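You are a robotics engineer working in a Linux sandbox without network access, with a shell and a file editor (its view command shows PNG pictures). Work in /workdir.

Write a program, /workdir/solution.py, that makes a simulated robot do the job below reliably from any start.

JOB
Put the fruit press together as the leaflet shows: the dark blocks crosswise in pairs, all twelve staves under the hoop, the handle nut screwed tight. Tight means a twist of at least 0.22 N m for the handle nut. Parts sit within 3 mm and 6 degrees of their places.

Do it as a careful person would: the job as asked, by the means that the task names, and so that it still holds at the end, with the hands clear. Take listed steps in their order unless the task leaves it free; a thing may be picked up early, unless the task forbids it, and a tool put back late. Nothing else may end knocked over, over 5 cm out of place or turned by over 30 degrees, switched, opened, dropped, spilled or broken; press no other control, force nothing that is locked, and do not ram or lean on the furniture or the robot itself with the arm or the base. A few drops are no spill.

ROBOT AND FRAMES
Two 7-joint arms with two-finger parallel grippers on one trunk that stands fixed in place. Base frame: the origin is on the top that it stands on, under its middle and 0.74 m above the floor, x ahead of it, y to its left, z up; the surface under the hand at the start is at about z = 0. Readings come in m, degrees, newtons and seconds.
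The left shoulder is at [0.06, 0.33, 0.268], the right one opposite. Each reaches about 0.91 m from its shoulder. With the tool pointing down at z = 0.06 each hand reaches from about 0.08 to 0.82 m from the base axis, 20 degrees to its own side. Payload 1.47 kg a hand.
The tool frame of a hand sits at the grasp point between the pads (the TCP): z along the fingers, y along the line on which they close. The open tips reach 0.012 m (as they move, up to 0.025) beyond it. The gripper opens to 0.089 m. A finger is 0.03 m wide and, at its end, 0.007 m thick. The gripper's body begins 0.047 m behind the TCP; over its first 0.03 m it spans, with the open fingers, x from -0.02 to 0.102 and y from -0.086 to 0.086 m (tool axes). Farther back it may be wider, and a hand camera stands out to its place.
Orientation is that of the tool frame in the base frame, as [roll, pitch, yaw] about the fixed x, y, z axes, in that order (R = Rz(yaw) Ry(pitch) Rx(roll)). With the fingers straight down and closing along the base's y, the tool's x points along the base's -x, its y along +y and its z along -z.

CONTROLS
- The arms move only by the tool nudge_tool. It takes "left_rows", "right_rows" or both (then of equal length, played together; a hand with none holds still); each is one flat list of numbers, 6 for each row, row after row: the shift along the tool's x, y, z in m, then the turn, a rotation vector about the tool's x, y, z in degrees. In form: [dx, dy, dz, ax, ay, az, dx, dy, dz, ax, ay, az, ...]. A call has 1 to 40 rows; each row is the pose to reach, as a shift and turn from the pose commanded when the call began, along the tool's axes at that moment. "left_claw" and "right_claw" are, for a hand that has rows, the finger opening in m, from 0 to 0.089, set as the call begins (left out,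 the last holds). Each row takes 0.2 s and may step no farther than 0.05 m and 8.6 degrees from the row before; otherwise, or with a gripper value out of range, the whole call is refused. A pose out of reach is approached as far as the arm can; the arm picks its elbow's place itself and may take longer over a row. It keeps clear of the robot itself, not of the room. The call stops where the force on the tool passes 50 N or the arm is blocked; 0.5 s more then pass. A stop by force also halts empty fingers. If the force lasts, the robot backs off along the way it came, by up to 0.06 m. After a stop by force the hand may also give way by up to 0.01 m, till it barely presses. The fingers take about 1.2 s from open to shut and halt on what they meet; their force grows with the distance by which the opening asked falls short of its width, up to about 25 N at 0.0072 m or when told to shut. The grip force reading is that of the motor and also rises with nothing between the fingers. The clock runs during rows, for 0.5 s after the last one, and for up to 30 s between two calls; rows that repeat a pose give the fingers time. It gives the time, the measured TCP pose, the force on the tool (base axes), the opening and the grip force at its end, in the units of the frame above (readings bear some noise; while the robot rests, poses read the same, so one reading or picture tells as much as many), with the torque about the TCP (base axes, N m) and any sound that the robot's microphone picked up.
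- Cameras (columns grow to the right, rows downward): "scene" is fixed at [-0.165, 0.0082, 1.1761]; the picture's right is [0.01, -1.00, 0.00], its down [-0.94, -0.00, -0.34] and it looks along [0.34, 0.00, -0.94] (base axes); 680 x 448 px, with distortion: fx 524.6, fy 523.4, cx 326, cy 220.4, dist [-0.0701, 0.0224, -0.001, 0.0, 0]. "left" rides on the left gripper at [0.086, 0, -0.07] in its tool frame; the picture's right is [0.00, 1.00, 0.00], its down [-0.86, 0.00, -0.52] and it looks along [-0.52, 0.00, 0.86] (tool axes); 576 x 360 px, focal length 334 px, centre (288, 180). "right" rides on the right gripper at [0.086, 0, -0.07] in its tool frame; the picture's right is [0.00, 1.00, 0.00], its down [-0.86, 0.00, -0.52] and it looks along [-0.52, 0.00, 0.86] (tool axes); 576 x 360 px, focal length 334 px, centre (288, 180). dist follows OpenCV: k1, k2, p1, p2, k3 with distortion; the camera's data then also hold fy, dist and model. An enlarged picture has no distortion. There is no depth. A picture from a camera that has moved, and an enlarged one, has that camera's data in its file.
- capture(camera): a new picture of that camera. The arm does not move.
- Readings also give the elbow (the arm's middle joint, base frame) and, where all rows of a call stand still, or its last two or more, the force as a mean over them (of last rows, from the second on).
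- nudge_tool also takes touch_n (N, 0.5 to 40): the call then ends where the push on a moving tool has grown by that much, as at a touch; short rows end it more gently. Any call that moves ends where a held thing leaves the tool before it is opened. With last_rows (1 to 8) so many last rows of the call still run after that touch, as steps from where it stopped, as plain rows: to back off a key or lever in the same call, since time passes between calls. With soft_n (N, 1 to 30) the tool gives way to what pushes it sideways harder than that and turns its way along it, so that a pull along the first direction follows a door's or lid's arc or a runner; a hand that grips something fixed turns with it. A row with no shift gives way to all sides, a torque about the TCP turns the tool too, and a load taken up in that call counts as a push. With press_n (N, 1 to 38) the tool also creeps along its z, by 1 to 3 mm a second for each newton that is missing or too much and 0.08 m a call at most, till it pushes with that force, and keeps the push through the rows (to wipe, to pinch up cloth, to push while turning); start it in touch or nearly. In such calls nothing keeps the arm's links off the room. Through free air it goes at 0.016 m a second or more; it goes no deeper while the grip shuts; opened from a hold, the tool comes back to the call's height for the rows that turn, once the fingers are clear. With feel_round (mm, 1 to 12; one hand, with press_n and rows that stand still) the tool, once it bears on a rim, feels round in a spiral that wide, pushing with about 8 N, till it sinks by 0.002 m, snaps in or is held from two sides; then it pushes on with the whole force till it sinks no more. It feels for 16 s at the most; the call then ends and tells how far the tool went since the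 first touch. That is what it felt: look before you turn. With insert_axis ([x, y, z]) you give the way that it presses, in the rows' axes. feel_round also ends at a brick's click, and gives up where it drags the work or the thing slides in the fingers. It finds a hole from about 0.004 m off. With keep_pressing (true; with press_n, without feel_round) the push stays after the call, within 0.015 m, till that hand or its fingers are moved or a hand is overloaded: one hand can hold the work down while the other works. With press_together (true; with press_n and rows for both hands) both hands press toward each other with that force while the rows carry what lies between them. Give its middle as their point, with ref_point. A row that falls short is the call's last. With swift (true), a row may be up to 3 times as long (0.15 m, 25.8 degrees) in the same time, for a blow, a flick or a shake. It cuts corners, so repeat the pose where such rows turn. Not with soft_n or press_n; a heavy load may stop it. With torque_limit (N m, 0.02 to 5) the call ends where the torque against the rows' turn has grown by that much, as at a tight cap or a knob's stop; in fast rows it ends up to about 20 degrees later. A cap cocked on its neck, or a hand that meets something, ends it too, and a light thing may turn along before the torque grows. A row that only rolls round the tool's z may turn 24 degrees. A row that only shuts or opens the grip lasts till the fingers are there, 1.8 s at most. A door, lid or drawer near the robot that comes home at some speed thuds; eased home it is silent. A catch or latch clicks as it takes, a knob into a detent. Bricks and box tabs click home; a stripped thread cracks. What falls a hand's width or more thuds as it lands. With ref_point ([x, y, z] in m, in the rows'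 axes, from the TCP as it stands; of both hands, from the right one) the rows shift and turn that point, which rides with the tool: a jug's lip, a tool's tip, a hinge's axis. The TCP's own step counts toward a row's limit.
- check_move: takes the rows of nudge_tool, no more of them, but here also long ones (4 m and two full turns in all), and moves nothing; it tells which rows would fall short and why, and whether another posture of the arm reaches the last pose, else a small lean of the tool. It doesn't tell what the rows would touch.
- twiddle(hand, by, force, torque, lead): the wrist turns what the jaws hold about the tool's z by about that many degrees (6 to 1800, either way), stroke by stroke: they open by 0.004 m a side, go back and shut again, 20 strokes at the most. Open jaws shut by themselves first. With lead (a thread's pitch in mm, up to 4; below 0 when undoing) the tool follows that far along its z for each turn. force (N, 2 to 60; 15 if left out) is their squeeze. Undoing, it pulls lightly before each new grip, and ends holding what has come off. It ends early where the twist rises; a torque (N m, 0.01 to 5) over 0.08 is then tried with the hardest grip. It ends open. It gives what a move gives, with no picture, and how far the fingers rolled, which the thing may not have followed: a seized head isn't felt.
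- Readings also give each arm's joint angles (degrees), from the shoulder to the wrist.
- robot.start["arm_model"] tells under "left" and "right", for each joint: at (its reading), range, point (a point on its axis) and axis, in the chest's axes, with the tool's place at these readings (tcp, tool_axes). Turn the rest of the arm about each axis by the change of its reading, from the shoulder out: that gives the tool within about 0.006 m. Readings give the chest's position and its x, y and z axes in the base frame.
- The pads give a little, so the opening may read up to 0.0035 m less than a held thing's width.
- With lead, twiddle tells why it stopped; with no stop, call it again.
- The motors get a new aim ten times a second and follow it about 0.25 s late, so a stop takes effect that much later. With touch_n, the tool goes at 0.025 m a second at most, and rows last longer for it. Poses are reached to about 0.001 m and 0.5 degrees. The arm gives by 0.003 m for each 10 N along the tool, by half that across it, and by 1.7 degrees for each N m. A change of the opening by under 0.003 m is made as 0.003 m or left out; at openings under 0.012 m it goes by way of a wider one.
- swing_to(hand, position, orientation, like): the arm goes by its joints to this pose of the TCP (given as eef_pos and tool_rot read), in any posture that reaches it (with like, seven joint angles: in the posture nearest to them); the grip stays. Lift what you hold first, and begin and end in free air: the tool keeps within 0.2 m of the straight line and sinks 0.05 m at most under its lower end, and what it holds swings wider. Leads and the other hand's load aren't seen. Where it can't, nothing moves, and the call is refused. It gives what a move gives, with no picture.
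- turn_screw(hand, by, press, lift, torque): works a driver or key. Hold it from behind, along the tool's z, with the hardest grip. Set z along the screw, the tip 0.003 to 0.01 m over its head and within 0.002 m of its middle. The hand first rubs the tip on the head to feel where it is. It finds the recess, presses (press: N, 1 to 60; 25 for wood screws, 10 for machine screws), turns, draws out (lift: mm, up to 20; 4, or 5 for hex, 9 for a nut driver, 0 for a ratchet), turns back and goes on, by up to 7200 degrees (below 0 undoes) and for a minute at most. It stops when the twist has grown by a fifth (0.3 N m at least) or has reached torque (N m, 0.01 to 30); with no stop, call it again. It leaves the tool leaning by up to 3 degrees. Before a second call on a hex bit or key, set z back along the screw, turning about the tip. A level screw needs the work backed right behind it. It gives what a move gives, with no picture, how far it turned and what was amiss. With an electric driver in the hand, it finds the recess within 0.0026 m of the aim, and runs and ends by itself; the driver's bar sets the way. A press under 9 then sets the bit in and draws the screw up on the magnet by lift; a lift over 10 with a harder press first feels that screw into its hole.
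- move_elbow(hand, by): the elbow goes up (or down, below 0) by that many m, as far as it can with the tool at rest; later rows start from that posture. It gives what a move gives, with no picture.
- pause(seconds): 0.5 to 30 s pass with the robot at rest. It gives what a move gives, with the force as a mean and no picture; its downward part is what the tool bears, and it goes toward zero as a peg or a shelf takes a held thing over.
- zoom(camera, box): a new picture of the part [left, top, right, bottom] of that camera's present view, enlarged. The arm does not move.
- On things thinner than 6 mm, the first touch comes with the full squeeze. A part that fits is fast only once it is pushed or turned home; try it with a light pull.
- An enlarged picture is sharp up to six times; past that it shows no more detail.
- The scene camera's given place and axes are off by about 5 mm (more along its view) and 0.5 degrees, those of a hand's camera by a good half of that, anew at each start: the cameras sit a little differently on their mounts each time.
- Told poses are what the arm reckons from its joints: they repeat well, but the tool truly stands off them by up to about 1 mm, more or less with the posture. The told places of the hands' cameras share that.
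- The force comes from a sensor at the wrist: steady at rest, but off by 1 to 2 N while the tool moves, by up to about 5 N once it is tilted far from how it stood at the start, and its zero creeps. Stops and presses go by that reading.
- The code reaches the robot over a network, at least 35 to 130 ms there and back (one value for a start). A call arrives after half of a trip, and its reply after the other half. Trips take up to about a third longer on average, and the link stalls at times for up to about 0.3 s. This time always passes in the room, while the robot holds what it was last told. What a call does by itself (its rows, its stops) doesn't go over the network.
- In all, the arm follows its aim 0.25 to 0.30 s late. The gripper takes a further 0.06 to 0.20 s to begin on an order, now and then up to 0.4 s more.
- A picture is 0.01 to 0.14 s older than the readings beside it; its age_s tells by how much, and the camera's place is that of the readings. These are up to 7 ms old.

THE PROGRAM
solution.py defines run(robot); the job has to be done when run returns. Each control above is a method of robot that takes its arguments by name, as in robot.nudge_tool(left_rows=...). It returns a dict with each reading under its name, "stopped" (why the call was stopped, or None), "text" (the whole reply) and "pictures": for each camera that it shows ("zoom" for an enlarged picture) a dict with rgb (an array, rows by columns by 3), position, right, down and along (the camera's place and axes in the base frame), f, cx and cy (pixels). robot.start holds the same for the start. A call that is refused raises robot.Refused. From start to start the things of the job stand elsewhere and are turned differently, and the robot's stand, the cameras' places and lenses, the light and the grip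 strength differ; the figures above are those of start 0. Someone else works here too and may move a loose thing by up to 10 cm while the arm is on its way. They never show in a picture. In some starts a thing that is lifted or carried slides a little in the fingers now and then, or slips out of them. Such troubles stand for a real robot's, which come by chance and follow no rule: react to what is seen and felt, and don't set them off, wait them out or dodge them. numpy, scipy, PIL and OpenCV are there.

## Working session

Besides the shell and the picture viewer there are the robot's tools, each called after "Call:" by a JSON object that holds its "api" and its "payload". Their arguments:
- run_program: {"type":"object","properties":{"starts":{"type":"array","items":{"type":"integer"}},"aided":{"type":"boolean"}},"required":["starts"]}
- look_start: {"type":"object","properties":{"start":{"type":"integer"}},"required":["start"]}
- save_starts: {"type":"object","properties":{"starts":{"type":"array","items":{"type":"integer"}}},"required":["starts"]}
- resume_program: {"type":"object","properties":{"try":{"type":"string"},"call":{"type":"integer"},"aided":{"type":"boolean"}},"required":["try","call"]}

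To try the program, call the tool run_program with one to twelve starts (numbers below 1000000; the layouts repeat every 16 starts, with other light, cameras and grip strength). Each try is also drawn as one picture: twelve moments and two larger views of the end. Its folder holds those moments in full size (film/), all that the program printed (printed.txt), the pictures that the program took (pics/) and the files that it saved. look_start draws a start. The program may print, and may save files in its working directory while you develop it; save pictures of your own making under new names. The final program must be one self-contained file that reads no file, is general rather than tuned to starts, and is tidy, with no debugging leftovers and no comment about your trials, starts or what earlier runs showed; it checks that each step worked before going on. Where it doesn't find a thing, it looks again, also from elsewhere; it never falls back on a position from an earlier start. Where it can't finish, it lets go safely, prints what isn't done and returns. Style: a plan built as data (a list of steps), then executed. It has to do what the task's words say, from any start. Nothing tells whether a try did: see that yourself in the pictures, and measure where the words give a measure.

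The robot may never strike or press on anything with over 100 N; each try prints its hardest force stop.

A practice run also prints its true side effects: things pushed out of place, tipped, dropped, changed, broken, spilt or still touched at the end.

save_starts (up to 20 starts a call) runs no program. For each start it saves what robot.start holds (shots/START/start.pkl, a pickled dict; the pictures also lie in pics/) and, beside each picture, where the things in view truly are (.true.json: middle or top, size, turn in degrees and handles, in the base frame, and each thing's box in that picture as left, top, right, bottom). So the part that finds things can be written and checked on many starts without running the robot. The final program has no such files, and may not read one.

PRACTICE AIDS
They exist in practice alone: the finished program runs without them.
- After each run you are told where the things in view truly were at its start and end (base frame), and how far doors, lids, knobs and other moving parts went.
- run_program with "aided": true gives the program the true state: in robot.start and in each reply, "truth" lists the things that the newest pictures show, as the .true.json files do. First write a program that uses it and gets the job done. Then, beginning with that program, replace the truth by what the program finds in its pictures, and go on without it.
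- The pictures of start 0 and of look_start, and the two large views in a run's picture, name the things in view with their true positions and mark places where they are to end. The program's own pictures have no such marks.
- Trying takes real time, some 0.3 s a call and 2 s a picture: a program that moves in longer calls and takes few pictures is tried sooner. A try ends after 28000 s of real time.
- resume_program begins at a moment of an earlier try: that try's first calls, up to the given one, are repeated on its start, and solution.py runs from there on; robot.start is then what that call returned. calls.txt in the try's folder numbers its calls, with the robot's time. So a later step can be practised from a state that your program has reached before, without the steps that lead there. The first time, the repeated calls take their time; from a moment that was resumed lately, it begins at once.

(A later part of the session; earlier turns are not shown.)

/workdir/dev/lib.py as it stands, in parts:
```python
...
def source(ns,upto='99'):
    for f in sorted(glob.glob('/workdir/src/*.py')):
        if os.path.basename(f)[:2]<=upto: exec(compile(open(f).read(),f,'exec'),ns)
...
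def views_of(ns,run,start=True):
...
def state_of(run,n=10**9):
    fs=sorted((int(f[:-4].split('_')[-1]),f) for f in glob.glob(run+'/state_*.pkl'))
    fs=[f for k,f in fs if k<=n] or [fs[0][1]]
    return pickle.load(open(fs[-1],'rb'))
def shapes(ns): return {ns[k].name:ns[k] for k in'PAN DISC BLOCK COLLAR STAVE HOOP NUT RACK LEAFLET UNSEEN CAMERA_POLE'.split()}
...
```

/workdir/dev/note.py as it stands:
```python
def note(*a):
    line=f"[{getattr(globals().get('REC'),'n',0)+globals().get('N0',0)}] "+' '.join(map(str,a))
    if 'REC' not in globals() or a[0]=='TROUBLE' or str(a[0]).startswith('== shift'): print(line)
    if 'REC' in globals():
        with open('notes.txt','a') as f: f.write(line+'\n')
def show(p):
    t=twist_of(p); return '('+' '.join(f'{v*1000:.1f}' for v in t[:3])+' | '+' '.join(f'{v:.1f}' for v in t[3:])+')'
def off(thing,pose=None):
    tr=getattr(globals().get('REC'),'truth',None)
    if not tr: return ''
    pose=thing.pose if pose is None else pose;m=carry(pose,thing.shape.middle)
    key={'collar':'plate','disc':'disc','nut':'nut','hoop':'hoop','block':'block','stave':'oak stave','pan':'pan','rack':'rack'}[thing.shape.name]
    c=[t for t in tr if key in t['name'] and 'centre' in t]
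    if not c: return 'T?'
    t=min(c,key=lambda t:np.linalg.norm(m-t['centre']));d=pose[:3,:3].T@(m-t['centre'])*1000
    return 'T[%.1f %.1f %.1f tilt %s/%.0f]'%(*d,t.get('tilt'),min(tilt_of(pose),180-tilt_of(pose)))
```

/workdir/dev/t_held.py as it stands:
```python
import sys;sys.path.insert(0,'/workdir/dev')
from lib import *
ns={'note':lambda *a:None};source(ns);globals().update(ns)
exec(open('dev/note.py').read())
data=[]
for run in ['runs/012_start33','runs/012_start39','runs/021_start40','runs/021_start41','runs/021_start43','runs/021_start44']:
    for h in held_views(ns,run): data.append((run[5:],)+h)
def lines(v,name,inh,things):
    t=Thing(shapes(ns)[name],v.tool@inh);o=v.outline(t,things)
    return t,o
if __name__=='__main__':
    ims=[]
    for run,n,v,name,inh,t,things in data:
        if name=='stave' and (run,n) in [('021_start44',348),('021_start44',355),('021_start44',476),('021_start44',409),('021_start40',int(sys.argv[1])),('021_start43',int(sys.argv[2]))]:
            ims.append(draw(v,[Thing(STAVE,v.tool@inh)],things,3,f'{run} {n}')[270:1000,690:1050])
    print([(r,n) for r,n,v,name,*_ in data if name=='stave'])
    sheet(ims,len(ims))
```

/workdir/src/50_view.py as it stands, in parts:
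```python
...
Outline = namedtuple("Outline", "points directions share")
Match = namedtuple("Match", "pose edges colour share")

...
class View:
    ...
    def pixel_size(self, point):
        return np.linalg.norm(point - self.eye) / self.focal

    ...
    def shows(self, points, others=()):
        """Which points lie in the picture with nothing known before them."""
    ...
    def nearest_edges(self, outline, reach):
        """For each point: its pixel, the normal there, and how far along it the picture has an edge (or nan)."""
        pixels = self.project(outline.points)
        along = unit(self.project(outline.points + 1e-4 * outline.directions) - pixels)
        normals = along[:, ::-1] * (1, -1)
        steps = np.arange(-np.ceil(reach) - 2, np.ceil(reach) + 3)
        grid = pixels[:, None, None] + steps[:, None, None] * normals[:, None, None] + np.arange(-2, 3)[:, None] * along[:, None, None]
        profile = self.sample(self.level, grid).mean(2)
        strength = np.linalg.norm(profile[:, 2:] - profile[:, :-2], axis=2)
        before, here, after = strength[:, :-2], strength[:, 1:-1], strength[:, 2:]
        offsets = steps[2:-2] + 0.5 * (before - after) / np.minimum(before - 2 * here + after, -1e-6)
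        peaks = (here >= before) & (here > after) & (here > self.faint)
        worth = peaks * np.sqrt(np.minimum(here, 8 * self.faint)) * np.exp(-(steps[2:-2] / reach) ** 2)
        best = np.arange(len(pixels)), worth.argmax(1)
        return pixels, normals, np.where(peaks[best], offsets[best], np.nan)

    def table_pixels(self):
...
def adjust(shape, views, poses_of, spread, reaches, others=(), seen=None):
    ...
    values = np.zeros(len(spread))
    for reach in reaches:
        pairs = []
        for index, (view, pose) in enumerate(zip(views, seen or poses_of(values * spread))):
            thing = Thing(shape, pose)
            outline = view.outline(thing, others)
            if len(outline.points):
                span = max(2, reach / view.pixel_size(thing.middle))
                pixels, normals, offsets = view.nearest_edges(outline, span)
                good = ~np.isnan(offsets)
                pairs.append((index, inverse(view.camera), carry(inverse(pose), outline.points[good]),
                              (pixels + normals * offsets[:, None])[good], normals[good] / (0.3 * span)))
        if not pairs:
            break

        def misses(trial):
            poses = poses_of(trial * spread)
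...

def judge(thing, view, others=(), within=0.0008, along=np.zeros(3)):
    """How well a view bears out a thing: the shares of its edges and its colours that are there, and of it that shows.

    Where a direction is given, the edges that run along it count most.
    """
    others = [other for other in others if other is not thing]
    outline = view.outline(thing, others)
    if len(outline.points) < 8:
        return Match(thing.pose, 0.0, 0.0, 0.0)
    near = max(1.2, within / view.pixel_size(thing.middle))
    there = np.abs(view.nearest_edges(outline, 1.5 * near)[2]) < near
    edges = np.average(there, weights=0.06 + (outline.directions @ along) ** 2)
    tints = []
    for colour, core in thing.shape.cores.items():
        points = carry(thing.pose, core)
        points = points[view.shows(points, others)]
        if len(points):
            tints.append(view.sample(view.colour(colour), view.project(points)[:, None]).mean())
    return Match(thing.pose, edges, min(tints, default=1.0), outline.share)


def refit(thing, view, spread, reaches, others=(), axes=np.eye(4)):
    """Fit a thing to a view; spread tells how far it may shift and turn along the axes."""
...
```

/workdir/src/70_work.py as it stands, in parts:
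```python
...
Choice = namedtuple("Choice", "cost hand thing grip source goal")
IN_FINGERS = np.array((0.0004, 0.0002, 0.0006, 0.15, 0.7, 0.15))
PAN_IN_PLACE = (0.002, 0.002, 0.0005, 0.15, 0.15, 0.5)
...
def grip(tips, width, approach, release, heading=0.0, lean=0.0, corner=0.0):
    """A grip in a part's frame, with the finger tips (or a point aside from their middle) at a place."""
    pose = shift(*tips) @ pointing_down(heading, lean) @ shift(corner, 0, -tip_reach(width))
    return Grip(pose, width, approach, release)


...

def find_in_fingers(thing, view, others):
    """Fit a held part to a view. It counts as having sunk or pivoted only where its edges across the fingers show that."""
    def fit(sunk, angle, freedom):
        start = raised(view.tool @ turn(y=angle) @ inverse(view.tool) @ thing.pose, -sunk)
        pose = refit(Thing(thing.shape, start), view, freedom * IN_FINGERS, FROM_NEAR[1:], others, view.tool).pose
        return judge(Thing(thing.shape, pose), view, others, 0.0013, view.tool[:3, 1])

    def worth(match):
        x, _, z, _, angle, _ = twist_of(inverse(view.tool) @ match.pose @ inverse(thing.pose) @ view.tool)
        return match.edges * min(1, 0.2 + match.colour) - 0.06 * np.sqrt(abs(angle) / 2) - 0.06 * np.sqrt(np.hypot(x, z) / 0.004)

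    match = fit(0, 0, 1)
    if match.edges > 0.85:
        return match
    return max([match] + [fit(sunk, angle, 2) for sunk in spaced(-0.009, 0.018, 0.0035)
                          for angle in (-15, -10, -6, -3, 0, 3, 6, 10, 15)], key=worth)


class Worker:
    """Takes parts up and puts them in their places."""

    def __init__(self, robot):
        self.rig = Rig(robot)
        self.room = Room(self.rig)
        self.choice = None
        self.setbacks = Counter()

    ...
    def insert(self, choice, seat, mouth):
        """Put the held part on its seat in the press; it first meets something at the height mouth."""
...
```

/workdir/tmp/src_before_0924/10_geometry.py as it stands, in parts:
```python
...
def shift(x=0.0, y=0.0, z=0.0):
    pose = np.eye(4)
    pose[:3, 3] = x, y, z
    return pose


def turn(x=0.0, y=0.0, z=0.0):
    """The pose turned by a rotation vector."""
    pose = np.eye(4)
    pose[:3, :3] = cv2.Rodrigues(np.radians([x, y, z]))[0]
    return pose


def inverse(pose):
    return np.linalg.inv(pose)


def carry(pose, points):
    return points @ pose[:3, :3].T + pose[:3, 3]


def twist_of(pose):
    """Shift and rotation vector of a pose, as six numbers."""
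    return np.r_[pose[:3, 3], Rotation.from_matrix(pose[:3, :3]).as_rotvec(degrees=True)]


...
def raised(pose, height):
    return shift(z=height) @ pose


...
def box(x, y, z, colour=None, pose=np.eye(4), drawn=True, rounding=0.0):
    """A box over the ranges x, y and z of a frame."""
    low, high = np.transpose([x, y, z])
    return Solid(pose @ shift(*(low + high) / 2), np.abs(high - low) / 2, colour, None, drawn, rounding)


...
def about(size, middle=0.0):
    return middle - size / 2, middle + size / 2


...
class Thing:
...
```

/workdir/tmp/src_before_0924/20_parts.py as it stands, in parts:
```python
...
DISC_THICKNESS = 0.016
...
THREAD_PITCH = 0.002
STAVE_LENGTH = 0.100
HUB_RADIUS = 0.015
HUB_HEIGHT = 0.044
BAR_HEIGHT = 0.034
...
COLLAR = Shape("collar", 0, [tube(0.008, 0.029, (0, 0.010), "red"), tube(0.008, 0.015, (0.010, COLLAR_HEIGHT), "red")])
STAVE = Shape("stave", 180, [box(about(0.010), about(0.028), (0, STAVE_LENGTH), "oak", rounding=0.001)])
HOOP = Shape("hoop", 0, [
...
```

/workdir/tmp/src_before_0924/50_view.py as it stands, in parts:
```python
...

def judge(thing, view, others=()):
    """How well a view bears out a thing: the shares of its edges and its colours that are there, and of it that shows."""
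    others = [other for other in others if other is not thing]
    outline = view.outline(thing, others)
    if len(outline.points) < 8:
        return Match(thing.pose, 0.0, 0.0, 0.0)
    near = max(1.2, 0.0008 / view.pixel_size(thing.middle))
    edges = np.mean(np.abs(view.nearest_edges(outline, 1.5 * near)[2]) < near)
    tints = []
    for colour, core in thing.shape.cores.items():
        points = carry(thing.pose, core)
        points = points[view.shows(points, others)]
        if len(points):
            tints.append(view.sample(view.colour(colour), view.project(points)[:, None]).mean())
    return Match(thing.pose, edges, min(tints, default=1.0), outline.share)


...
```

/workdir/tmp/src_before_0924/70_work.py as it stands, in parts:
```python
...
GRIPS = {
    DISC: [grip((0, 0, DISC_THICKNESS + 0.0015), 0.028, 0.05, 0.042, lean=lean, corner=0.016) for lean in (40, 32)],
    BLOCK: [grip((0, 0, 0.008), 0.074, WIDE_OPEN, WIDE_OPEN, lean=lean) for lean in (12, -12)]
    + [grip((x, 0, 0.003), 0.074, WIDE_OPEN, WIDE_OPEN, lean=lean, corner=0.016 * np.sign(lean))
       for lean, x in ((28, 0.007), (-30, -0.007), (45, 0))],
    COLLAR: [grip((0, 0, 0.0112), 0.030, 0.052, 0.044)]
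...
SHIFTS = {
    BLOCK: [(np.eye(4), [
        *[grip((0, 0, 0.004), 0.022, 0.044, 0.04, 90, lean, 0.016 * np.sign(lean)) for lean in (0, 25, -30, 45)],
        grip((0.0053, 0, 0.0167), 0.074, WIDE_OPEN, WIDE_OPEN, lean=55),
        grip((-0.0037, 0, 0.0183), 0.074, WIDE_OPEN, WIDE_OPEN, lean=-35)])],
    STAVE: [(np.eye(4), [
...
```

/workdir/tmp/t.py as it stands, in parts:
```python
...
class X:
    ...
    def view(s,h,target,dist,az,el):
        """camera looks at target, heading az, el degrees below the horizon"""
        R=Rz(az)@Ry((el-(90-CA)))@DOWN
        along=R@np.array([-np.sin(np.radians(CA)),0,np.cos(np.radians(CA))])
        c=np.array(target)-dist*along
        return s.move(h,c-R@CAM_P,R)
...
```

```bash
cd /workdir; grep -h lower runs/021_*/printed.txt | awk '{z=$5; if (z>1.5) print}' | head -40; python3 - <<'E'
def sub(f,a,b,n=1):
    s=open(f).read();assert s.count(a)>=1,(f,a);assert n!=1 or s.count(a)==1,(f,a,s.count(a));open(f,'w').write(s.replace(a,b))
f='src/50_view.py'
sub(f,'''def judge(thing, view, others=(), within=0.0008, along=np.zeros(3)):
    """How well a view bears out a thing: the shares of its edges and its colours that are there, and of it that shows.

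    Where a direction is given, the edges that run along it count most.
    """
''','''def judge(thing, view, others=()):
    """How well a view bears out a thing: the shares of its edges and its colours that are there, and of it that shows."""
''')
sub(f,'''    near = max(1.2, within / view.pixel_size(thing.middle))
''','''    near = max(1.2, 0.0008 / view.pixel_size(thing.middle))
''')
sub(f,'''    there = np.abs(view.nearest_edges(outline, 1.5 * near)[2]) < near
    edges = np.average(there, weights=0.06 + (outline.directions @ along) ** 2)
''','''    edges = np.mean(np.abs(view.nearest_edges(outline, 1.5 * near).offsets) < near)
''')
sub(f,'''Match = namedtuple''','''Edges = namedtuple("Edges", "pixels normals offsets contrasts")
Match = namedtuple''')
sub(f,'''        return pixels, normals, np.where(peaks[best], offsets[best], np.nan)
''','''        return Edges(pixels, normals, np.where(peaks[best], offsets[best], np.nan), worth[best] ** 2 / (8 * self.faint))
''')
sub(f,'''pixels, normals, offsets = view.nearest_edges''','''pixels, normals, offsets, _ = view.nearest_edges''')
f='src/70_work.py'
s=open(f).read()
a=s.index('def find_in_fingers');b=s.index('class Worker')
s=s[:a]+'''def find_in_fingers(thing, view, others, pivots):
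    """The pose of a held part. It counts as having sunk or pivoted only where its edges across the fingers show that."""
    def fit(pose, freedom):
        return refit(Thing(thing.shape, pose), view, freedom * IN_FINGERS, (0.002, 0.001, 0.0006), others, view.tool).pose

    def worth(pose):
        outline = view.outline(Thing(thing.shape, pose), others)
        weights = 0.03 + (outline.directions @ view.tool[:3, 1]) ** 2
        contrasts = view.nearest_edges(outline, 0.002 / view.pixel_size(thing.middle)).contrasts if len(weights) else []
        x, _, z, _, angle, _ = twist_of(inverse(view.tool) @ pose @ inverse(thing.pose) @ view.tool)
        return weights @ contrasts / (weights.sum() + 1) - PA * np.sqrt(abs(angle) / 2) - PS * np.sqrt(np.hypot(x, z) / 0.004)

    best = max((fit(raised(thing.pose, -sunk), 1) for sunk in np.arange(-0.009, 0.02, 0.003)), key=worth)
    pivoted = [fit(raised(view.tool @ turn(y=angle) @ inverse(view.tool) @ best, -sunk), 3)
               for angle in pivots for sunk in (-0.003, 0, 0.003)]
    return max([best] + pivoted, key=worth)


'''+s[b:]
open(f,'w').write(s)
E
cat > dev/t_held3.py <<'E'
exec(open('/workdir/dev/t_held.py').read().split("if __name__")[0])
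ns['PA'],ns['PS']=float(sys.argv[2]),float(sys.argv[3])
rng=np.random.default_rng(0);part=sys.argv[1];res={};t0=time.time()
for i,(run,n,v,name,inh,t,things) in enumerate(data):
    if name!=part or run<'021' and (name=='stave' and i%3>0): continue
    sh=shapes(ns)[name];c=carry(inverse(v.tool),np.array(t['centre']));d=(c-carry(inh,sh.middle))
    real=run=='021_start44' and n>470
    true=inh if real else shift(*d)@inh
    low=bool(name=='stave' and v.tool[2,3]<.2)
    for kind,(s,a) in {'none':(0,0),'sink':(rng.uniform(.002,.012),0),'pivot':(rng.uniform(0,.004),rng.choice([-1,1])*rng.uniform(2,9))}.items():
        if real and kind!='none' or name=='stave' and kind=='pivot': continue
        belief=v.tool@turn(y=-a)@inverse(v.tool)@raised(v.tool@(inh if kind=='none' else true),s)
        m=find_in_fingers(Thing(sh,belief),v,things,() if name=='stave' else (-12,-8,-4,0,4,8,12))
        e=twist_of(inverse(v.tool)@m@inverse(true));foot=(inverse(v.tool)@m-true)[:3,3]*1000
        res.setdefault((name,low,kind),[]).append((foot[0],foot[2],e[4]))
        if real or (abs(foot[0])>2 or abs(foot[2])>2.5 or abs(e[4])>3) and kind!='pivot': print(run,n,name,'low'*low,kind,round(s*1000,1),round(a,1),'foot',foot.round(1),'ang %.1f'%e[4],np.round(judge(Thing(sh,m),v,things)[1:],2))
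for k in sorted(res): r=np.array(res[k]);print(k,len(r),'mean',r.mean(0).round(1),'sd',r.std(0).round(1))
print(time.time()-t0)
E
export OMP_NUM_THREADS=1 OPENBLAS_NUM_THREADS=1; (python3 dev/t_held3.py stave .05 .05 > tmp/o0 2>&1 & python3 dev/t_held3.py block .05 .05 > tmp/o1 2>&1; wait); cat tmp/o0 tmp/o1
```

```text
[130] lower (0.7 0.8 7.1 | 0.3 -0.2 -0.2) [-0.1  0.5  0.3]
[131] lower (0.7 1.0 7.1 | 0.6 -0.2 -0.3) [-0.4  0.6  0.4]
[132] lower (0.6 0.7 7.1 | 0.5 -0.1 -0.3) [ 0.  -1.1 -0.7]
[146] lower (-0.9 0.2 8.2 | 0.2 -0.0 -0.2) [-0.5  0.3  0.8]
[147] lower (-1.1 0.1 8.2 | 0.3 0.1 -0.3) [-0.5  0.9  0.7]
[148] lower (-1.1 -0.5 8.0 | 0.0 0.3 -0.1) [-0.5  0.3  0.9]
[161] lower (0.3 0.4 7.7 | 0.4 -0.3 -0.2) [0.3 0.8 0.9]
[162] lower (0.2 0.4 7.7 | 0.4 -0.2 -0.1) [-1.1  2.5  2. ]
[163] lower (0.3 0.6 7.5 | 0.4 -0.1 -0.1) [0.  1.1 0.4]
[209] lower (0.4 0.6 8.0 | -0.0 0.1 0.0) [-0.1 -0.2 -1.3]
[210] lower (0.4 0.8 8.0 | 0.2 0.1 -0.0) [-1.   0.2 -0.3]
[211] lower (1.2 0.5 8.0 | 0.1 -0.3 -0.1) [-1.5  0.6  0.4]
[224] lower (0.2 0.3 8.2 | -0.1 -0.2 0.0) [ 0.3  0.3 -1.4]
[225] lower (0.5 1.0 7.9 | 0.3 -0.3 -0.0) [-1.2 -0.3  0. ]
[226] lower (-0.0 0.4 8.0 | 0.2 -0.1 0.0) [-0.4  0.8  0.4]
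[235] lower (0.4 0.2 8.3 | 0.1 -0.0 0.1) [0.  0.5 0.3]
[236] lower (0.4 0.4 8.2 | 0.2 0.1 0.1) [-0.2  0.3 -0.3]
[237] lower (0.6 0.6 8.0 | 0.2 0.1 -0.1) [-1.4  0.4  0.6]
[277] lower (-0.5 1.5 1.6 | 0.2 0.1 -0.2) [-1.3 -0.4 -0.2]
[437] lower (-0.7 0.0 10.0 | 0.1 0.2 0.1) [ 0.4 -0.4 -0.1]
[665] lower (0.1 -0.2 1.7 | 0.1 0.3 0.1) [0.2 0.3 1. ]
[688] lower (0.4 -1.0 2.8 | 0.0 0.0 0.0) [0.3 0.4 0.6]
[126] lower (0.6 0.5 7.8 | -0.2 0.1 -0.1) [-1.8  0.9  0. ]
[127] lower (0.6 0.7 7.8 | 0.0 0.1 -0.1) [-1.   0.3  0.1]
[128] lower (0.8 0.4 7.7 | 0.1 0.1 -0.2) [-1.8  1.1  0.1]
[139] lower (-0.4 -0.1 8.4 | 0.1 -0.0 -0.1) [-1.8  0.7 -0.2]
[140] lower (-0.1 -0.1 8.2 | 0.1 -0.0 -0.1) [-2.4  1.5  0. ]
[141] lower (-0.3 0.1 8.1 | 0.2 0.2 -0.1) [-3.3  1.8  1.1]
[155] lower (0.4 0.5 8.0 | 0.2 0.0 0.1) [-1.7  0.9  0.4]
[156] lower (-0.0 0.5 7.9 | 0.3 0.4 0.1) [-1.   3.2  1.3]
[157] lower (-0.0 0.8 7.8 | 0.5 0.5 0.1) [-1.9  0.9 -1.1]
[226] lower (-0.8 0.8 1.7 | 0.3 0.0 -0.1) [-0.4 -1.  -0.2]
[557] lower (-0.4 -1.3 8.8 | -0.1 -0.0 0.0) [ 0.3 -0.5 -0.1]
[630] lower (-0.9 -0.6 1.6 | -0.0 0.6 -0.1) [ 0.  -0.2  0.7]
[56] lower (-0.1 0.1 44.1 | -0.0 -0.0 -0.1) [ 0.1 -0.7 -2.1]
[57] lower (-0.4 0.6 1.7 | -0.0 0.2 0.4) [ 0.2  0.1 -0.4]
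[176] lower (0.6 0.5 3.6 | 0.2 -0.1 -0.1) [-0.5 -0.6 -1.3]
[177] lower (-0.5 0.4 3.1 | 0.2 -0.1 0.4) [-0.7 -0.7 -0.8]
[178] lower (-1.0 0.2 2.9 | -0.0 0.5 -0.1) [-0.6 -0.3  0.5]
[203] lower (-0.3 0.8 2.9 | 0.1 -0.1 -0.1) [-0.7  2.9 -1.2]
012_start33 191 stave low none 0 0 foot [-0.   0.9  2.7] ang 0.1 [0.51 0.91 0.59]
012_start33 191 stave low sink 8.4 0 foot [  0.    0.2 -17.4] ang 0.0 [0.52 0.8  0.43]
012_start33 212 stave low none 0 0 foot [-0.   0.9  2.7] ang 0.1 [0.43 0.92 0.73]
012_start33 212 stave low sink 10.1 0 foot [  0.2   0.  -16.5] ang 0.4 [0.57 0.75 0.43]
012_start33 250 stave low none 0 0 foot [-0.5  0.4  3.1] ang -0.3 [0.33 0.96 0.56]
012_start33 267 stave low none 0 0 foot [-0.9  0.5  3.5] ang -0.3 [0.4  0.95 0.56]
012_start33 267 stave low sink 9.3 0 foot [-0.6 -0.2  2.6] ang -0.5 [0.56 0.94 0.56]
012_start39 209 stave low none 0 0 foot [-0.5  0.7  2.8] ang 0.2 [0.91 0.98 0.57]
012_start39 257 stave low sink 5.8 0 foot [-0.1  0.6  2.6] ang 0.1 [0.84 0.92 0.58]
012_start39 280 stave low sink 8.9 0 foot [ -0.1   0.1 -15.4] ang 0.5 [0.96 0.7  0.21]
012_start39 303 stave low none 0 0 foot [-0.4  0.3  3.2] ang 0.1 [0.92 0.79 0.32]
012_start39 350 stave low none 0 0 foot [-1.3  0.   3.1] ang 0.0 [0.62 0.9  0.07]
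012_start39 373 stave low none 0 0 foot [0.4 0.2 2.9] ang 0.5 [0.83 0.79 0.3 ]
012_start39 373 stave low sink 7.9 0 foot [  0.3   0.2 -17. ] ang 0.1 [0.87 0.6  0.23]
012_start39 418 stave low none 0 0 foot [-0.5  1.2  2.8] ang -0.2 [0.5  0.79 0.07]
012_start39 418 stave low sink 10.3 0 foot [  0.1   0.1 -16.3] ang -0.0 [0.53 0.6  0.26]
021_start40 511 stave low sink 6.1 0 foot [-0.3  0.1  2.6] ang -0.1 [0.51 0.9  0.59]
021_start40 563 stave low sink 10.9 0 foot [  0.3  -0.  -17.4] ang 0.5 [0.79 0.6  0.15]
021_start40 612 stave low sink 9.2 0 foot [  0.2   0.3 -18.5] ang 0.3 [0.83 0.59 0.23]
021_start40 661 stave low sink 10.9 0 foot [  0.    0.1 -19.7] ang -0.2 [0.5  0.57 0.23]
021_start40 702 stave  none 0 0 foot [-0.5 -1.1  2.7] ang 0.1 [0.16 0.93 0.61]
021_start43 367 stave  sink 6.1 0 foot [ 0.3  0.1 -2.5] ang -0.1 [0.97 0.9  0.55]
021_start43 395 stave  none 0 0 foot [-0.8 -0.2  2.5] ang 0.1 [0.93 0.92 0.57]
021_start43 420 stave  none 0 0 foot [-0.7 -1.2  3. ] ang 0.0 [0.28 0.98 0.79]
021_start43 427 stave low none 0 0 foot [-0.7 -1.2  2.7] ang 0.1 [0.45 0.96 0.79]
021_start43 472 stave  none 0 0 foot [0.6 0.9 3.2] ang -0.1 [0.92 0.93 0.61]
021_start43 472 stave  sink 5.2 0 foot [0.2 0.6 3.8] ang 0.1 [0.91 0.93 0.6 ]
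021_start43 522 stave  none 0 0 foot [-0.1  0.3  2.5] ang 0.1 [0.93 0.89 0.6 ]
021_start43 522 stave  sink 6.0 0 foot [0.1 0.2 2.7] ang 0.2 [0.93 0.89 0.6 ]
021_start43 527 stave low none 0 0 foot [-0.6  0.6  2.9] ang 0.1 [0.96 0.89 0.6 ]
021_start43 553 stave low none 0 0 foot [0.1 0.2 3.1] ang 0.2 [0. 0. 0.]
021_start43 651 stave low sink 10.7 0 foot [  0.5  -0.1 -17.1] ang 0.5 [0.97 0.87 0.19]
021_start44 294 stave  none 0 0 foot [-0.2  0.2  3.5] ang 0.1 [0.93 0.92 0.59]
021_start44 301 stave low sink 11.9 0 foot [-0.   0.   2.7] ang -0.0 [0.86 0.93 0.6 ]
021_start44 321 stave  none 0 0 foot [1.  0.1 3. ] ang 0.4 [0.92 0.94 0.62]
021_start44 321 stave  sink 10.8 0 foot [  0.5   0.1 -17.2] ang 0.6 [0.91 0.84 0.43]
021_start44 402 stave  none 0 0 foot [-1.   0.2  2.5] ang -0.1 [0.9  0.93 0.59]
021_start44 426 stave  none 0 0 foot [-0.4 -0.2  2.9] ang -0.1 [0.2  0.89 0.77]
021_start44 431 stave low none 0 0 foot [ 0.3 -1.2  2.9] ang 0.3 [0.24 0.8  0.41]
021_start44 431 stave low sink 9.7 0 foot [ -0.    0.1 -18.2] ang -0.5 [0.8  0.57 0.05]
021_start44 449 stave  sink 2.7 0 foot [-0.   0.6  3. ] ang 0.2 [0.91 0.93 0.57]
021_start44 456 stave low none 0 0 foot [-0.3 -0.1  3.2] ang 0.3 [0.74 0.84 0.3 ]
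021_start44 456 stave low sink 6.2 0 foot [0.  0.1 2.6] ang 0.2 [0.69 0.84 0.3 ]
021_start44 476 stave  none 0 0 foot [0.  0.7 9.1] ang -0.1 [0.96 0.89 0.62]
021_start44 483 stave low none 0 0 foot [ 0.2  0.5 11.6] ang -0.1 [0.59 0.88 0.64]
021_start44 492 stave  none 0 0 foot [-0.   0.9 11.3] ang 0.4 [0.88 0.93 0.63]
021_start44 499 stave low none 0 0 foot [-0.   0.2 -6.3] ang 0.5 [0.49 0.65 0.49]
('stave', False, 'none') 36 mean [-0.1  1.5 -0. ] sd [0.4 2.5 0.3]
('stave', False, 'sink') 34 mean [-0.1  0.2 -0.1] sd [0.3 3.3 0.3]
('stave', True, 'none') 53 mean [-0.   1.   0.1] sd [0.5 2.2 0.3]
('stave', True, 'sink') 51 mean [-0.  -2.4  0. ] sd [0.2 7.4 0.3]
38.61640977859497
012_start33 123 block  none 0 0 foot [ 1.4 -0.4  1.6] ang 4.5 [0.94 1.   0.89]
012_start33 123 block  sink 9.3 0 foot [ 0.5 -0.4  2.2] ang 3.9 [0.93 1.   0.89]
012_start33 129 block  none 0 0 foot [1.9 0.2 2. ] ang 4.4 [0.87 0.96 0.76]
012_start33 129 block  sink 5.0 0 foot [ 1.7 -0.4  2.2] ang 4.6 [0.96 0.95 0.77]
012_start39 93 block  none 0 0 foot [ 0.9 -0.6  1. ] ang 3.1 [0.92 0.93 0.99]
012_start39 93 block  sink 5.1 0 foot [ 0.9 -0.3  1. ] ang 3.2 [0.89 0.93 0.88]
021_start40 301 block  none 0 0 foot [ 2.3  0.3 -1.5] ang -0.3 [0.99 0.92 0.62]
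021_start43 292 block  sink 9.2 0 foot [ 2.2  0.1 -0.8] ang 1.0 [0.98 1.   0.95]
021_start44 81 block  sink 7.6 0 foot [ 1.2 -0.3 -0.3] ang 3.4 [0.85 0.94 0.67]
('block', False, 'none') 40 mean [0.8 0.2 0.4] sd [0.6 0.8 1.2]
('block', False, 'pivot') 40 mean [1.  0.3 1. ] sd [0.8 1.5 3.3]
('block', False, 'sink') 40 mean [0.9 0.2 0.4] sd [0.6 0.8 1.3]
78.7411470413208
```

```bash
cd /workdir; python3 - <<'E'
def sub(f,a,b,n=1):
    s=open(f).read();assert s.count(a)>=1,(f,a);assert n!=1 or s.count(a)==1,(f,a,s.count(a));open(f,'w').write(s.replace(a,b))
sub('src/20_parts.py','''box(about(0.010), about(0.028), (0, STAVE_LENGTH), "oak", rounding=0.001)''','''box(about(0.010), about(0.028), (BEVEL, STAVE_LENGTH - BEVEL), "oak")''')
sub('src/20_parts.py','''STAVE_LENGTH = 0.100
''','''STAVE_LENGTH = 0.100
BEVEL = 0.0015
''')
sub('src/70_work.py','np.arange(-0.009, 0.02, 0.003)','np.arange(-0.003, 0.02, 0.003)')
sub('src/70_work.py','(0.0004, 0.0002, 0.0006, 0.15, 0.7, 0.15)','(0.0004, 0.0003, 0.0006, 0.3, 0.5, 0.3)')
E
sed -i 's/true=inh if real else shift(\*d)@inh/true=inh if real else shift(*(d*(1,0,1)))@inh;true=shift(y=-carry(true,sh.middle)[1])@true;inh=shift(y=-carry(inh,sh.middle)[1])@inh/' dev/t_held3.py
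export OMP_NUM_THREADS=1 OPENBLAS_NUM_THREADS=1; (python3 dev/t_held3.py stave .1 .07 > tmp/o0 2>&1 & python3 dev/t_held3.py block .1 .07 > tmp/o1 2>&1; wait); cat tmp/o0 tmp/o1
```

```text
021_start43 367 stave  sink 6.1 0 foot [ 0.4  0.1 -3. ] ang 0.4 [0.97 0.9  0.56]
021_start44 476 stave  none 0 0 foot [0.4 0.5 8.6] ang 0.5 [0.97 0.89 0.63]
021_start44 483 stave low none 0 0 foot [0.8 0.6 9.6] ang 0.0 [1.   0.9  0.79]
021_start44 492 stave  none 0 0 foot [-0.1  1.   9.3] ang 0.0 [0.88 0.93 0.65]
021_start44 499 stave low none 0 0 foot [ 0.7  0.5 14.6] ang 0.1 [0.59 0.61 0.81]
('stave', False, 'none') 36 mean [0.1 0.6 0.1] sd [0.4 2.1 0.1]
('stave', False, 'sink') 34 mean [0.2 0.2 0.1] sd [0.2 0.9 0.2]
('stave', True, 'none') 53 mean [ 0.   0.6 -0. ] sd [0.5 2.4 0.2]
('stave', True, 'sink') 51 mean [0.1 0.3 0.1] sd [0.2 0.8 0.2]
35.099778175354004
012_start33 123 block  none 0 0 foot [0.3 0.1 2.3] ang 3.7 [0.92 1.   0.89]
012_start33 123 block  sink 9.3 0 foot [0.4 0.1 2.2] ang 3.8 [0.92 1.   0.89]
012_start39 93 block  none 0 0 foot [ 1.4 -0.2  0.5] ang 3.2 [0.99 0.93 0.91]
021_start43 292 block  none 0 0 foot [ 2.2  0.5 -0.9] ang 1.0 [0.98 1.   0.95]
021_start43 292 block  sink 9.2 0 foot [ 2.2  0.5 -0.9] ang 1.0 [0.98 1.   0.95]
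('block', False, 'none') 40 mean [0.7 0.3 0.2] sd [0.6 0.7 0.9]
('block', False, 'pivot') 40 mean [1.  0.4 1.2] sd [1.1 1.5 4. ]
('block', False, 'sink') 40 mean [0.9 0.1 0.1] sd [0.5 0.8 0.8]
78.6138527393341
```

```bash
cd /workdir; cat > dev/t_held4.py <<'E'
import sys,re;sys.path.insert(0,'/workdir/dev')
from lib import *
ns={'note':lambda *a:None};source(ns);globals().update(ns);exec(open('dev/note.py').read())
ns['PA'],ns['PS']=float(sys.argv[1]),float(sys.argv[2]);rng=np.random.default_rng(0)
old={'disc':[grip((0, 0, DISC_THICKNESS + 0.0015), 0.028, 0.05, 0.042, lean=lean, corner=0.016) for lean in (40, 32)]}
for run in ['runs/021_start40','runs/021_start43','runs/021_start44','runs/021_start41'][int(sys.argv[3])::2]:
    rig,vs=views_of(ns,run);d=state_of(run);rig.camera_error=d['err'];rig.table_colour=d['tc'];vs={v.n:v for v in vs};sh=shapes(ns);cur=None;done=set()
    for line in open(run+'/printed.txt'):
        m=re.match(r'\[(\d+)\] == (shift )?(\w+) (\w+) \S+ (\d+)',line)
        if m: cur=(m[3],int(m[5]),bool(m[2]))
        m=re.match(r'\[(\d+)\] in hand (.*)',line)
        if m and cur[0] not in('stave','block') and cur not in done and not (cur[2] and int(m[1]) in(756,785)):
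            done.add(cur);n=int(m[1]);v=vs[n];shape=sh[cur[0]]
            hold=(SHIFTS[shape][0][1] if cur[2] else old.get(cur[0],GRIPS[shape]))[cur[1]];inh=inverse(hold.pose)
            things=[Thing(sh[a],p) for a,p,s in state_of(run,n)['things'] if s is not None or a=='pan']
            t0=time.time();base=find_in_fingers(Thing(shape,v.tool@inh),v,things,(-12,-8,-4,0,4,8,12))
            print(run[5:],n,cur,'old',m[2][:52],'new',show(inverse(v.tool@inh)@base),np.round(judge(Thing(shape,base),v,things)[1:],2),round(time.time()-t0,1))
            for s,a in((.003,0),(.008,0),(.002,5),(.004,-9)):
                belief=v.tool@turn(y=-a)@inverse(v.tool)@raised(base,s)
                print('     ',s,a,show(inverse(base)@find_in_fingers(Thing(shape,belief),v,things,(-12,-8,-4,0,4,8,12))))
E
export OMP_NUM_THREADS=1 OPENBLAS_NUM_THREADS=1; (python3 dev/t_held4.py .1 .07 0 > tmp/o0 2>&1 & python3 dev/t_held4.py .1 .07 1 > tmp/o1 2>&1; wait); cat tmp/o0 tmp/o1
```

```text
021_start40 49 ('disc', 0, False) old (-0.2 0.4 0.5 | 0.1 -0.2 -0.0) [0.95 0.77 0.79] T? new (-0.9 0.7 0.5 | -0.1 0.1 -0.0) [0.94 0.78 0.79] 0.8
      0.003 0 (-0.0 -0.0 0.0 | -0.0 -0.0 0.0)
      0.008 0 (-0.0 -0.0 0.0 | -0.0 0.0 0.0)
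      0.002 5 (0.1 -0.0 0.4 | -0.1 -0.4 -0.0)
      0.004 -9 (-4.8 -0.6 3.2 | -1.2 8.8 0.1)
021_start40 122 ('disc', 1, False) old (-0.0 0.4 0.5 | 0.1 -0.1 -0.0) [0.97 0.78 0.79] T? new (-0.4 0.7 0.5 | -0.1 -0.0 -0.0) [0.97 0.79 0.78] 0.9
      0.003 0 (0.0 0.0 0.0 | -0.0 -0.0 -0.0)
      0.008 0 (-0.0 0.0 0.1 | -0.0 -0.0 -0.0)
      0.002 5 (0.1 -0.0 0.1 | -0.0 -0.2 -0.0)
      0.004 -9 (-0.1 -0.0 0.0 | -0.0 0.3 0.0)
021_start40 402 ('collar', 1, False) old (-0.0 0.0 -0.0 | -0.0 -0.1 -0.0) [0.91 0.95 0.74] T? new (-0.1 0.1 0.2 | -0.0 -0.3 -0.0) [0.91 0.95 0.73] 0.9
      0.003 0 (-0.0 0.0 0.1 | -0.0 -0.1 -0.0)
      0.008 0 (-0.3 0.0 1.1 | 0.0 0.0 0.0)
      0.002 5 (0.4 0.0 -0.7 | 0.0 -0.9 0.0)
      0.004 -9 (-0.1 0.0 0.4 | -0.0 -0.0 0.0)
021_start40 728 ('hoop', 0, False) old (-1.1 -0.1 0.1 | -0.3 0.1 0.0) [0.95 0.99 0.52] T? new (-1.1 -0.8 -0.3 | -1.2 -0.2 0.0) [0.95 0.99 0.53] 3.0
      0.003 0 (-0.1 -0.0 -0.1 | -0.0 0.0 0.0)
      0.008 0 (-0.1 0.0 -0.1 | 0.0 -0.0 -0.0)
      0.002 5 (0.4 -0.2 2.5 | 1.1 -0.2 -0.0)
      0.004 -9 (-0.1 -0.0 -0.1 | -0.1 0.1 0.0)
021_start40 807 ('nut', 0, True) old (-3.0 0.2 -0.5 | -0.4 6.0 -0.1) [0.73 1.   0.51] T? new (-0.1 0.2 0.3 | 0.2 0.0 0.0) [0.56 1.   0.48] 0.6
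      0.003 0 (0.1 0.1 0.2 | -0.0 0.1 0.0)
      0.008 0 (0.1 0.6 0.6 | -0.2 1.0 -0.1)
      0.002 5 (2.1 0.0 0.9 | -0.1 -5.0 0.0)
      0.004 -9 (-3.9 -0.0 -1.0 | -0.0 9.3 -0.0)
021_start40 827 ('nut', 0, False) old (-0.9 -0.5 0.3 | -0.7 0.0 -0.3) [0.83 0.98 0.75] T? new (-0.8 0.0 -0.3 | -0.3 -0.0 0.3) [0.83 0.98 0.75] 1.0
      0.003 0 (-0.1 0.0 -0.1 | -0.2 0.1 0.1)
      0.008 0 (-0.1 0.2 -0.2 | -0.1 0.1 0.1)
      0.002 5 (0.0 2.8 4.7 | 5.1 0.0 -0.1)
      0.004 -9 (-0.2 -0.3 -0.0 | -0.8 0.2 0.2)
021_start44 47 ('disc', 0, False) old (0.5 -0.4 -1.6 | 0.0 2.5 0.0) [0.92 0.68 0.76] T? new (1.1 -0.3 -0.2 | 0.0 0.5 0.0) [0.84 0.68 0.77] 0.8
      0.003 0 (-0.1 -0.1 -0.4 | -0.0 0.5 0.0)
      0.008 0 (0.1 -0.1 0.7 | -0.0 -0.0 0.0)
      0.002 5 (0.2 -0.2 0.9 | -0.3 -0.1 -0.0)
      0.004 -9 (-0.5 -0.1 -1.3 | -0.1 1.8 0.0)
021_start44 194 ('collar', 2, False) old (1.3 -0.8 0.5 | 0.1 -0.3 0.0) [0.87 0.76 0.68] T? new (0.9 -0.7 0.5 | 0.1 0.0 -0.0) [0.87 0.76 0.68] 0.8
      0.003 0 (-0.0 -0.2 2.3 | 0.0 -0.1 0.0)
      0.008 0 (0.1 -0.1 -0.5 | 0.0 -0.0 0.0)
      0.002 5 (1.4 -0.3 1.7 | 0.0 -5.0 0.0)
      0.004 -9 (0.0 -0.2 0.8 | 0.1 -0.1 -0.0)
021_start43 47 ('disc', 0, False) old (-0.0 -0.0 0.1 | -0.0 0.0 0.0) [0.95 0.8  0.78] T? new (-1.0 -0.1 0.1 | -0.1 -0.0 0.0) [0.95 0.8  0.78] 0.9
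      0.003 0 (-0.0 -0.0 0.1 | -0.1 -0.1 -0.0)
      0.008 0 (-0.0 -0.0 -0.1 | -0.1 0.0 0.0)
      0.002 5 (0.2 -0.0 0.7 | -0.2 -0.9 -0.0)
      0.004 -9 (-5.3 0.1 4.8 | -0.3 9.2 0.0)
021_start43 118 ('disc', 1, False) old (-0.2 0.1 0.2 | 0.0 0.0 -0.0) [0.95 0.76 0.78] T? new (-0.8 0.2 0.4 | -0.1 -0.0 -0.0) [0.94 0.76 0.78] 0.9
      0.003 0 (-0.0 -0.0 -0.0 | -0.0 0.0 -0.0)
      0.008 0 (0.0 -0.0 0.0 | -0.0 -0.0 -0.0)
      0.002 5 (0.1 -0.0 0.1 | -0.1 -0.4 -0.0)
      0.004 -9 (-0.0 -0.0 -0.0 | -0.0 0.1 0.0)
021_start43 346 ('collar', 1, False) old (1.1 -0.1 0.0 | 0.0 -0.4 0.0) [0.91 0.98 0.73] T? new (0.3 -0.6 0.2 | 0.0 -0.2 0.0) [0.9  0.98 0.71] 1.0
      0.003 0 (0.0 -0.1 0.0 | -0.0 -0.1 0.0)
      0.008 0 (0.3 -0.0 -0.6 | -0.0 -0.2 0.0)
      0.002 5 (0.8 0.1 -1.5 | 0.3 -1.7 0.0)
      0.004 -9 (-0.4 -0.2 0.9 | -0.3 0.4 0.0)
021_start43 672 ('hoop', 0, False) old (-0.3 -0.1 -0.4 | -1.0 -0.1 0.0) [0.92 1.   0.44] T? new (-0.4 -1.0 -0.7 | -1.2 -0.4 0.0) [0.96 1.   0.45] 2.7
      0.003 0 (-0.0 -0.1 -0.1 | -0.1 -0.1 0.0)
      0.008 0 (-0.1 -0.1 -0.2 | -0.1 -0.1 0.0)
      0.002 5 (0.0 -0.0 -0.1 | -0.0 -0.1 -0.0)
      0.004 -9 (-0.1 -0.1 -0.1 | -0.1 -0.1 0.0)
021_start43 697 ('nut', 2, True) old (-0.1 -0.0 -1.2 | -0.1 2.1 0.6) [0.72 1.   1.  ] T? new (-0.8 0.2 1.6 | -1.3 2.4 1.6) [0.83 1.   1.  ] 0.7
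      0.003 0 (0.0 -0.0 0.0 | -0.1 -0.1 0.1)
      0.008 0 (0.1 -0.0 -0.2 | -0.1 0.0 0.0)
      0.002 5 (-2.6 -0.1 -0.1 | 0.0 4.8 0.3)
      0.004 -9 (3.2 0.1 4.0 | -0.2 -8.0 -0.7)
021_start43 723 ('nut', 0, False) old (0.0 -0.3 -0.4 | -0.3 -0.0 -0.0) [0.8  0.97 0.8 ] T? new (0.0 0.1 -1.1 | -0.1 -0.2 -0.1) [0.81 0.97 0.8 ] 1.2
      0.003 0 (0.0 0.2 -0.3 | -0.2 -0.1 -0.1)
      0.008 0 (0.0 0.4 -0.5 | -0.2 -0.1 -0.1)
      0.002 5 (0.0 3.1 4.9 | 5.3 0.0 -0.0)
      0.004 -9 (-0.1 -5.3 1.1 | -8.7 0.1 0.1)
021_start41 49 ('disc', 0, False) old (0.3 0.0 0.2 | 0.0 0.0 -0.0) [0.92 0.73 0.78] T? new (1.0 0.1 0.8 | 0.0 0.0 -0.0) [0.93 0.73 0.78] 0.8
      0.003 0 (0.0 0.0 0.0 | -0.1 -0.0 0.0)
      0.008 0 (0.0 0.0 0.0 | -0.1 -0.0 0.0)
      0.002 5 (0.4 0.0 1.1 | -0.1 -1.3 -0.0)
      0.004 -9 (-5.7 0.1 5.5 | 0.0 9.5 -0.0)
```

```bash
cd /workdir; export OMP_NUM_THREADS=1 OPENBLAS_NUM_THREADS=1; (python3 dev/t_held4.py .03 .05 0 > tmp/o0 2>&1 & python3 dev/t_held4.py .03 .05 1 > tmp/o1 2>&1; wait); cat tmp/o0 tmp/o1 | grep -v "^      0.00[38] 0 (-\?0\.. -\?0\.. -\?0\.. |" | cut -c1-150; sed -i "s/() if name=='stave' else (-12,-8,-4,0,4,8,12)/()/; s/or name=='stave' and kind=='pivot'/or kind=='pivot'/" dev/t_held3.py;  (python3 dev/t_held3.py stave .03 .05 > tmp/o0 2>&1 & python3 dev/t_held3.py block .03 .05 > tmp/o1 2>&1; wait); cat tmp/o0 tmp/o1
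```

```text
021_start40 49 ('disc', 0, False) old (-0.2 0.4 0.5 | 0.1 -0.2 -0.0) [0.95 0.77 0.79] T? new (-0.9 0.7 0.5 | -0.1 0.1 -0.0) [0.94 0.78 0.79] 1.6
      0.002 5 (0.1 -0.0 0.4 | -0.1 -0.4 -0.0)
      0.004 -9 (0.0 -0.0 0.2 | -0.0 -0.1 0.0)
021_start40 122 ('disc', 1, False) old (-0.0 0.4 0.5 | 0.1 -0.1 -0.0) [0.97 0.78 0.79] T? new (-0.4 0.7 0.5 | -0.1 -0.0 -0.0) [0.97 0.79 0.78] 0.9
      0.002 5 (0.1 -0.0 0.1 | -0.0 -0.2 -0.0)
      0.004 -9 (0.0 0.0 0.1 | 0.0 -0.1 -0.0)
021_start40 402 ('collar', 1, False) old (-0.0 0.0 -0.0 | -0.0 -0.1 -0.0) [0.91 0.95 0.74] T? new (-0.1 0.1 0.2 | -0.0 -0.3 -0.0) [0.91 0.95 0.73] 0.9
      0.002 5 (0.0 0.0 0.4 | 0.1 -0.5 0.0)
      0.004 -9 (-0.1 0.0 0.4 | -0.0 -0.0 0.0)
021_start40 728 ('hoop', 0, False) old (-1.1 -0.1 0.1 | -0.3 0.1 0.0) [0.95 0.99 0.52] T? new (-1.1 -0.8 -0.3 | -1.2 -0.2 0.0) [0.95 0.99 0.53] 1.2
      0.002 5 (-0.1 -0.0 -0.1 | -0.1 0.0 -0.0)
      0.004 -9 (-0.1 -0.0 -0.1 | -0.1 0.1 0.0)
021_start40 807 ('nut', 0, True) old (-3.0 0.2 -0.5 | -0.4 6.0 -0.1) [0.73 1.   0.51] T? new (-2.5 0.3 0.3 | 0.7 6.0 0.0) [0.71 1.   0.52] 0.7
      0.002 5 (0.1 0.2 0.0 | 0.2 0.1 -0.2)
      0.004 -9 (0.3 0.1 0.1 | 0.1 -0.1 -0.2)
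021_start40 827 ('nut', 0, False) old (-0.9 -0.5 0.3 | -0.7 0.0 -0.3) [0.83 0.98 0.75] T? new (-0.8 0.0 -0.3 | -0.3 -0.0 0.3) [0.83 0.98 0.75] 1.2
      0.002 5 (-0.2 0.1 -0.1 | -0.1 0.2 0.2)
      0.004 -9 (-0.5 0.6 -0.2 | 0.9 0.7 0.1)
021_start44 47 ('disc', 0, False) old (0.5 -0.4 -1.6 | 0.0 2.5 0.0) [0.92 0.68 0.76] T? new (1.1 -0.3 -0.2 | 0.0 0.5 0.0) [0.84 0.68 0.77] 0.9
      0.002 5 (0.2 -0.2 0.9 | -0.3 -0.1 -0.0)
      0.004 -9 (-0.2 -0.1 -0.9 | 0.1 1.1 0.0)
021_start44 194 ('collar', 2, False) old (1.3 -0.8 0.5 | 0.1 -0.3 0.0) [0.87 0.76 0.68] T? new (1.0 -0.9 0.4 | 0.1 -0.2 -0.0) [0.87 0.76 0.68] 0.9
      0.002 5 (1.4 0.0 3.8 | 0.0 -5.2 0.0)
      0.004 -9 (-0.1 -0.0 0.5 | 0.1 0.1 -0.0)
021_start43 47 ('disc', 0, False) old (-0.0 -0.0 0.1 | -0.0 0.0 0.0) [0.95 0.8  0.78] T? new (-1.0 -0.1 0.1 | -0.1 -0.0 0.0) [0.95 0.8  0.78] 0.8
      0.003 0 (0.2 0.0 1.0 | -0.1 -0.8 -0.0)
      0.002 5 (0.2 -0.0 0.7 | -0.2 -0.9 -0.0)
      0.004 -9 (0.1 -0.0 0.3 | -0.2 -0.4 -0.0)
021_start43 118 ('disc', 1, False) old (-0.2 0.1 0.2 | 0.0 0.0 -0.0) [0.95 0.76 0.78] T? new (-0.8 0.2 0.4 | -0.1 -0.0 -0.0) [0.94 0.76 0.78] 1.0
      0.002 5 (0.0 -0.0 0.1 | -0.0 -0.1 -0.0)
      0.004 -9 (0.1 -0.0 0.1 | -0.0 -0.3 -0.0)
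021_start43 346 ('collar', 1, False) old (1.1 -0.1 0.0 | 0.0 -0.4 0.0) [0.91 0.98 0.73] T? new (0.5 -0.7 -0.0 | -0.1 -0.6 -0.0) [0.92 0.98 0.72] 0.7
      0.002 5 (0.4 0.1 -0.8 | 0.2 -0.6 0.0)
      0.004 -9 (-0.5 -0.1 1.0 | -0.2 0.7 0.0)
021_start43 672 ('hoop', 0, False) old (-0.3 -0.1 -0.4 | -1.0 -0.1 0.0) [0.92 1.   0.44] T? new (-0.4 -1.0 -0.7 | -1.2 -0.4 0.0) [0.96 1.   0.45] 1.8
      0.002 5 (0.0 -0.2 0.1 | -0.3 -0.1 -0.0)
      0.004 -9 (-0.1 -0.1 -0.1 | -0.1 -0.1 0.0)
021_start43 697 ('nut', 2, True) old (-0.1 -0.0 -1.2 | -0.1 2.1 0.6) [0.72 1.   1.  ] T? new (-0.6 0.1 -1.5 | -0.7 3.7 1.9) [0.84 1.   1.  ] 0.8
      0.003 0 (-0.4 -0.1 3.1 | -0.8 -1.0 -0.1)
      0.008 0 (-0.3 0.0 2.0 | -0.2 -0.4 0.1)
      0.002 5 (-0.3 -0.1 2.5 | -0.5 -0.8 -0.0)
      0.004 -9 (-0.3 -0.0 3.1 | -0.7 -1.3 -0.2)
021_start43 723 ('nut', 0, False) old (0.0 -0.3 -0.4 | -0.3 -0.0 -0.0) [0.8  0.97 0.8 ] T? new (0.2 0.5 -1.6 | -0.5 -0.5 -0.3) [0.8  0.97 0.79] 1.3
      0.002 5 (0.0 0.1 -0.0 | 0.1 -0.0 -0.0)
      0.004 -9 (0.0 0.0 -0.1 | -0.0 -0.1 0.0)
021_start41 49 ('disc', 0, False) old (0.3 0.0 0.2 | 0.0 0.0 -0.0) [0.92 0.73 0.78] T? new (1.0 0.1 0.8 | -0.1 -0.0 -0.0) [0.93 0.73 0.78] 0.8
      0.002 5 (0.4 -0.0 1.2 | -0.1 -1.4 -0.0)
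      0.004 -9 (0.1 0.0 0.3 | 0.0 -0.4 -0.0)
021_start43 367 stave  sink 6.1 0 foot [ 0.4  0.1 -3. ] ang 0.4 [0.97 0.9  0.56]
021_start44 476 stave  none 0 0 foot [0.4 0.5 8.6] ang 0.5 [0.97 0.89 0.63]
021_start44 483 stave low none 0 0 foot [0.8 0.6 9.6] ang 0.0 [1.   0.9  0.79]
021_start44 492 stave  none 0 0 foot [-0.1  1.   9.3] ang 0.0 [0.88 0.93 0.65]
021_start44 499 stave low none 0 0 foot [ 0.7  0.5 14.6] ang 0.1 [0.59 0.61 0.81]
('stave', False, 'none') 36 mean [0.1 0.6 0.1] sd [0.4 2.1 0.1]
('stave', False, 'sink') 34 mean [0.2 0.3 0.1] sd [0.2 0.8 0.1]
('stave', True, 'none') 53 mean [ 0.   0.6 -0. ] sd [0.5 2.4 0.2]
('stave', True, 'sink') 51 mean [0.1 0.3 0.1] sd [0.2 0.8 0.2]
30.280657291412354
('block', False, 'none') 40 mean [0.5 0.4 0.1] sd [0.4 0.6 0.5]
('block', False, 'sink') 40 mean [0.6 0.3 0.1] sd [0.4 0.7 0.5]
16.63068985939026
```

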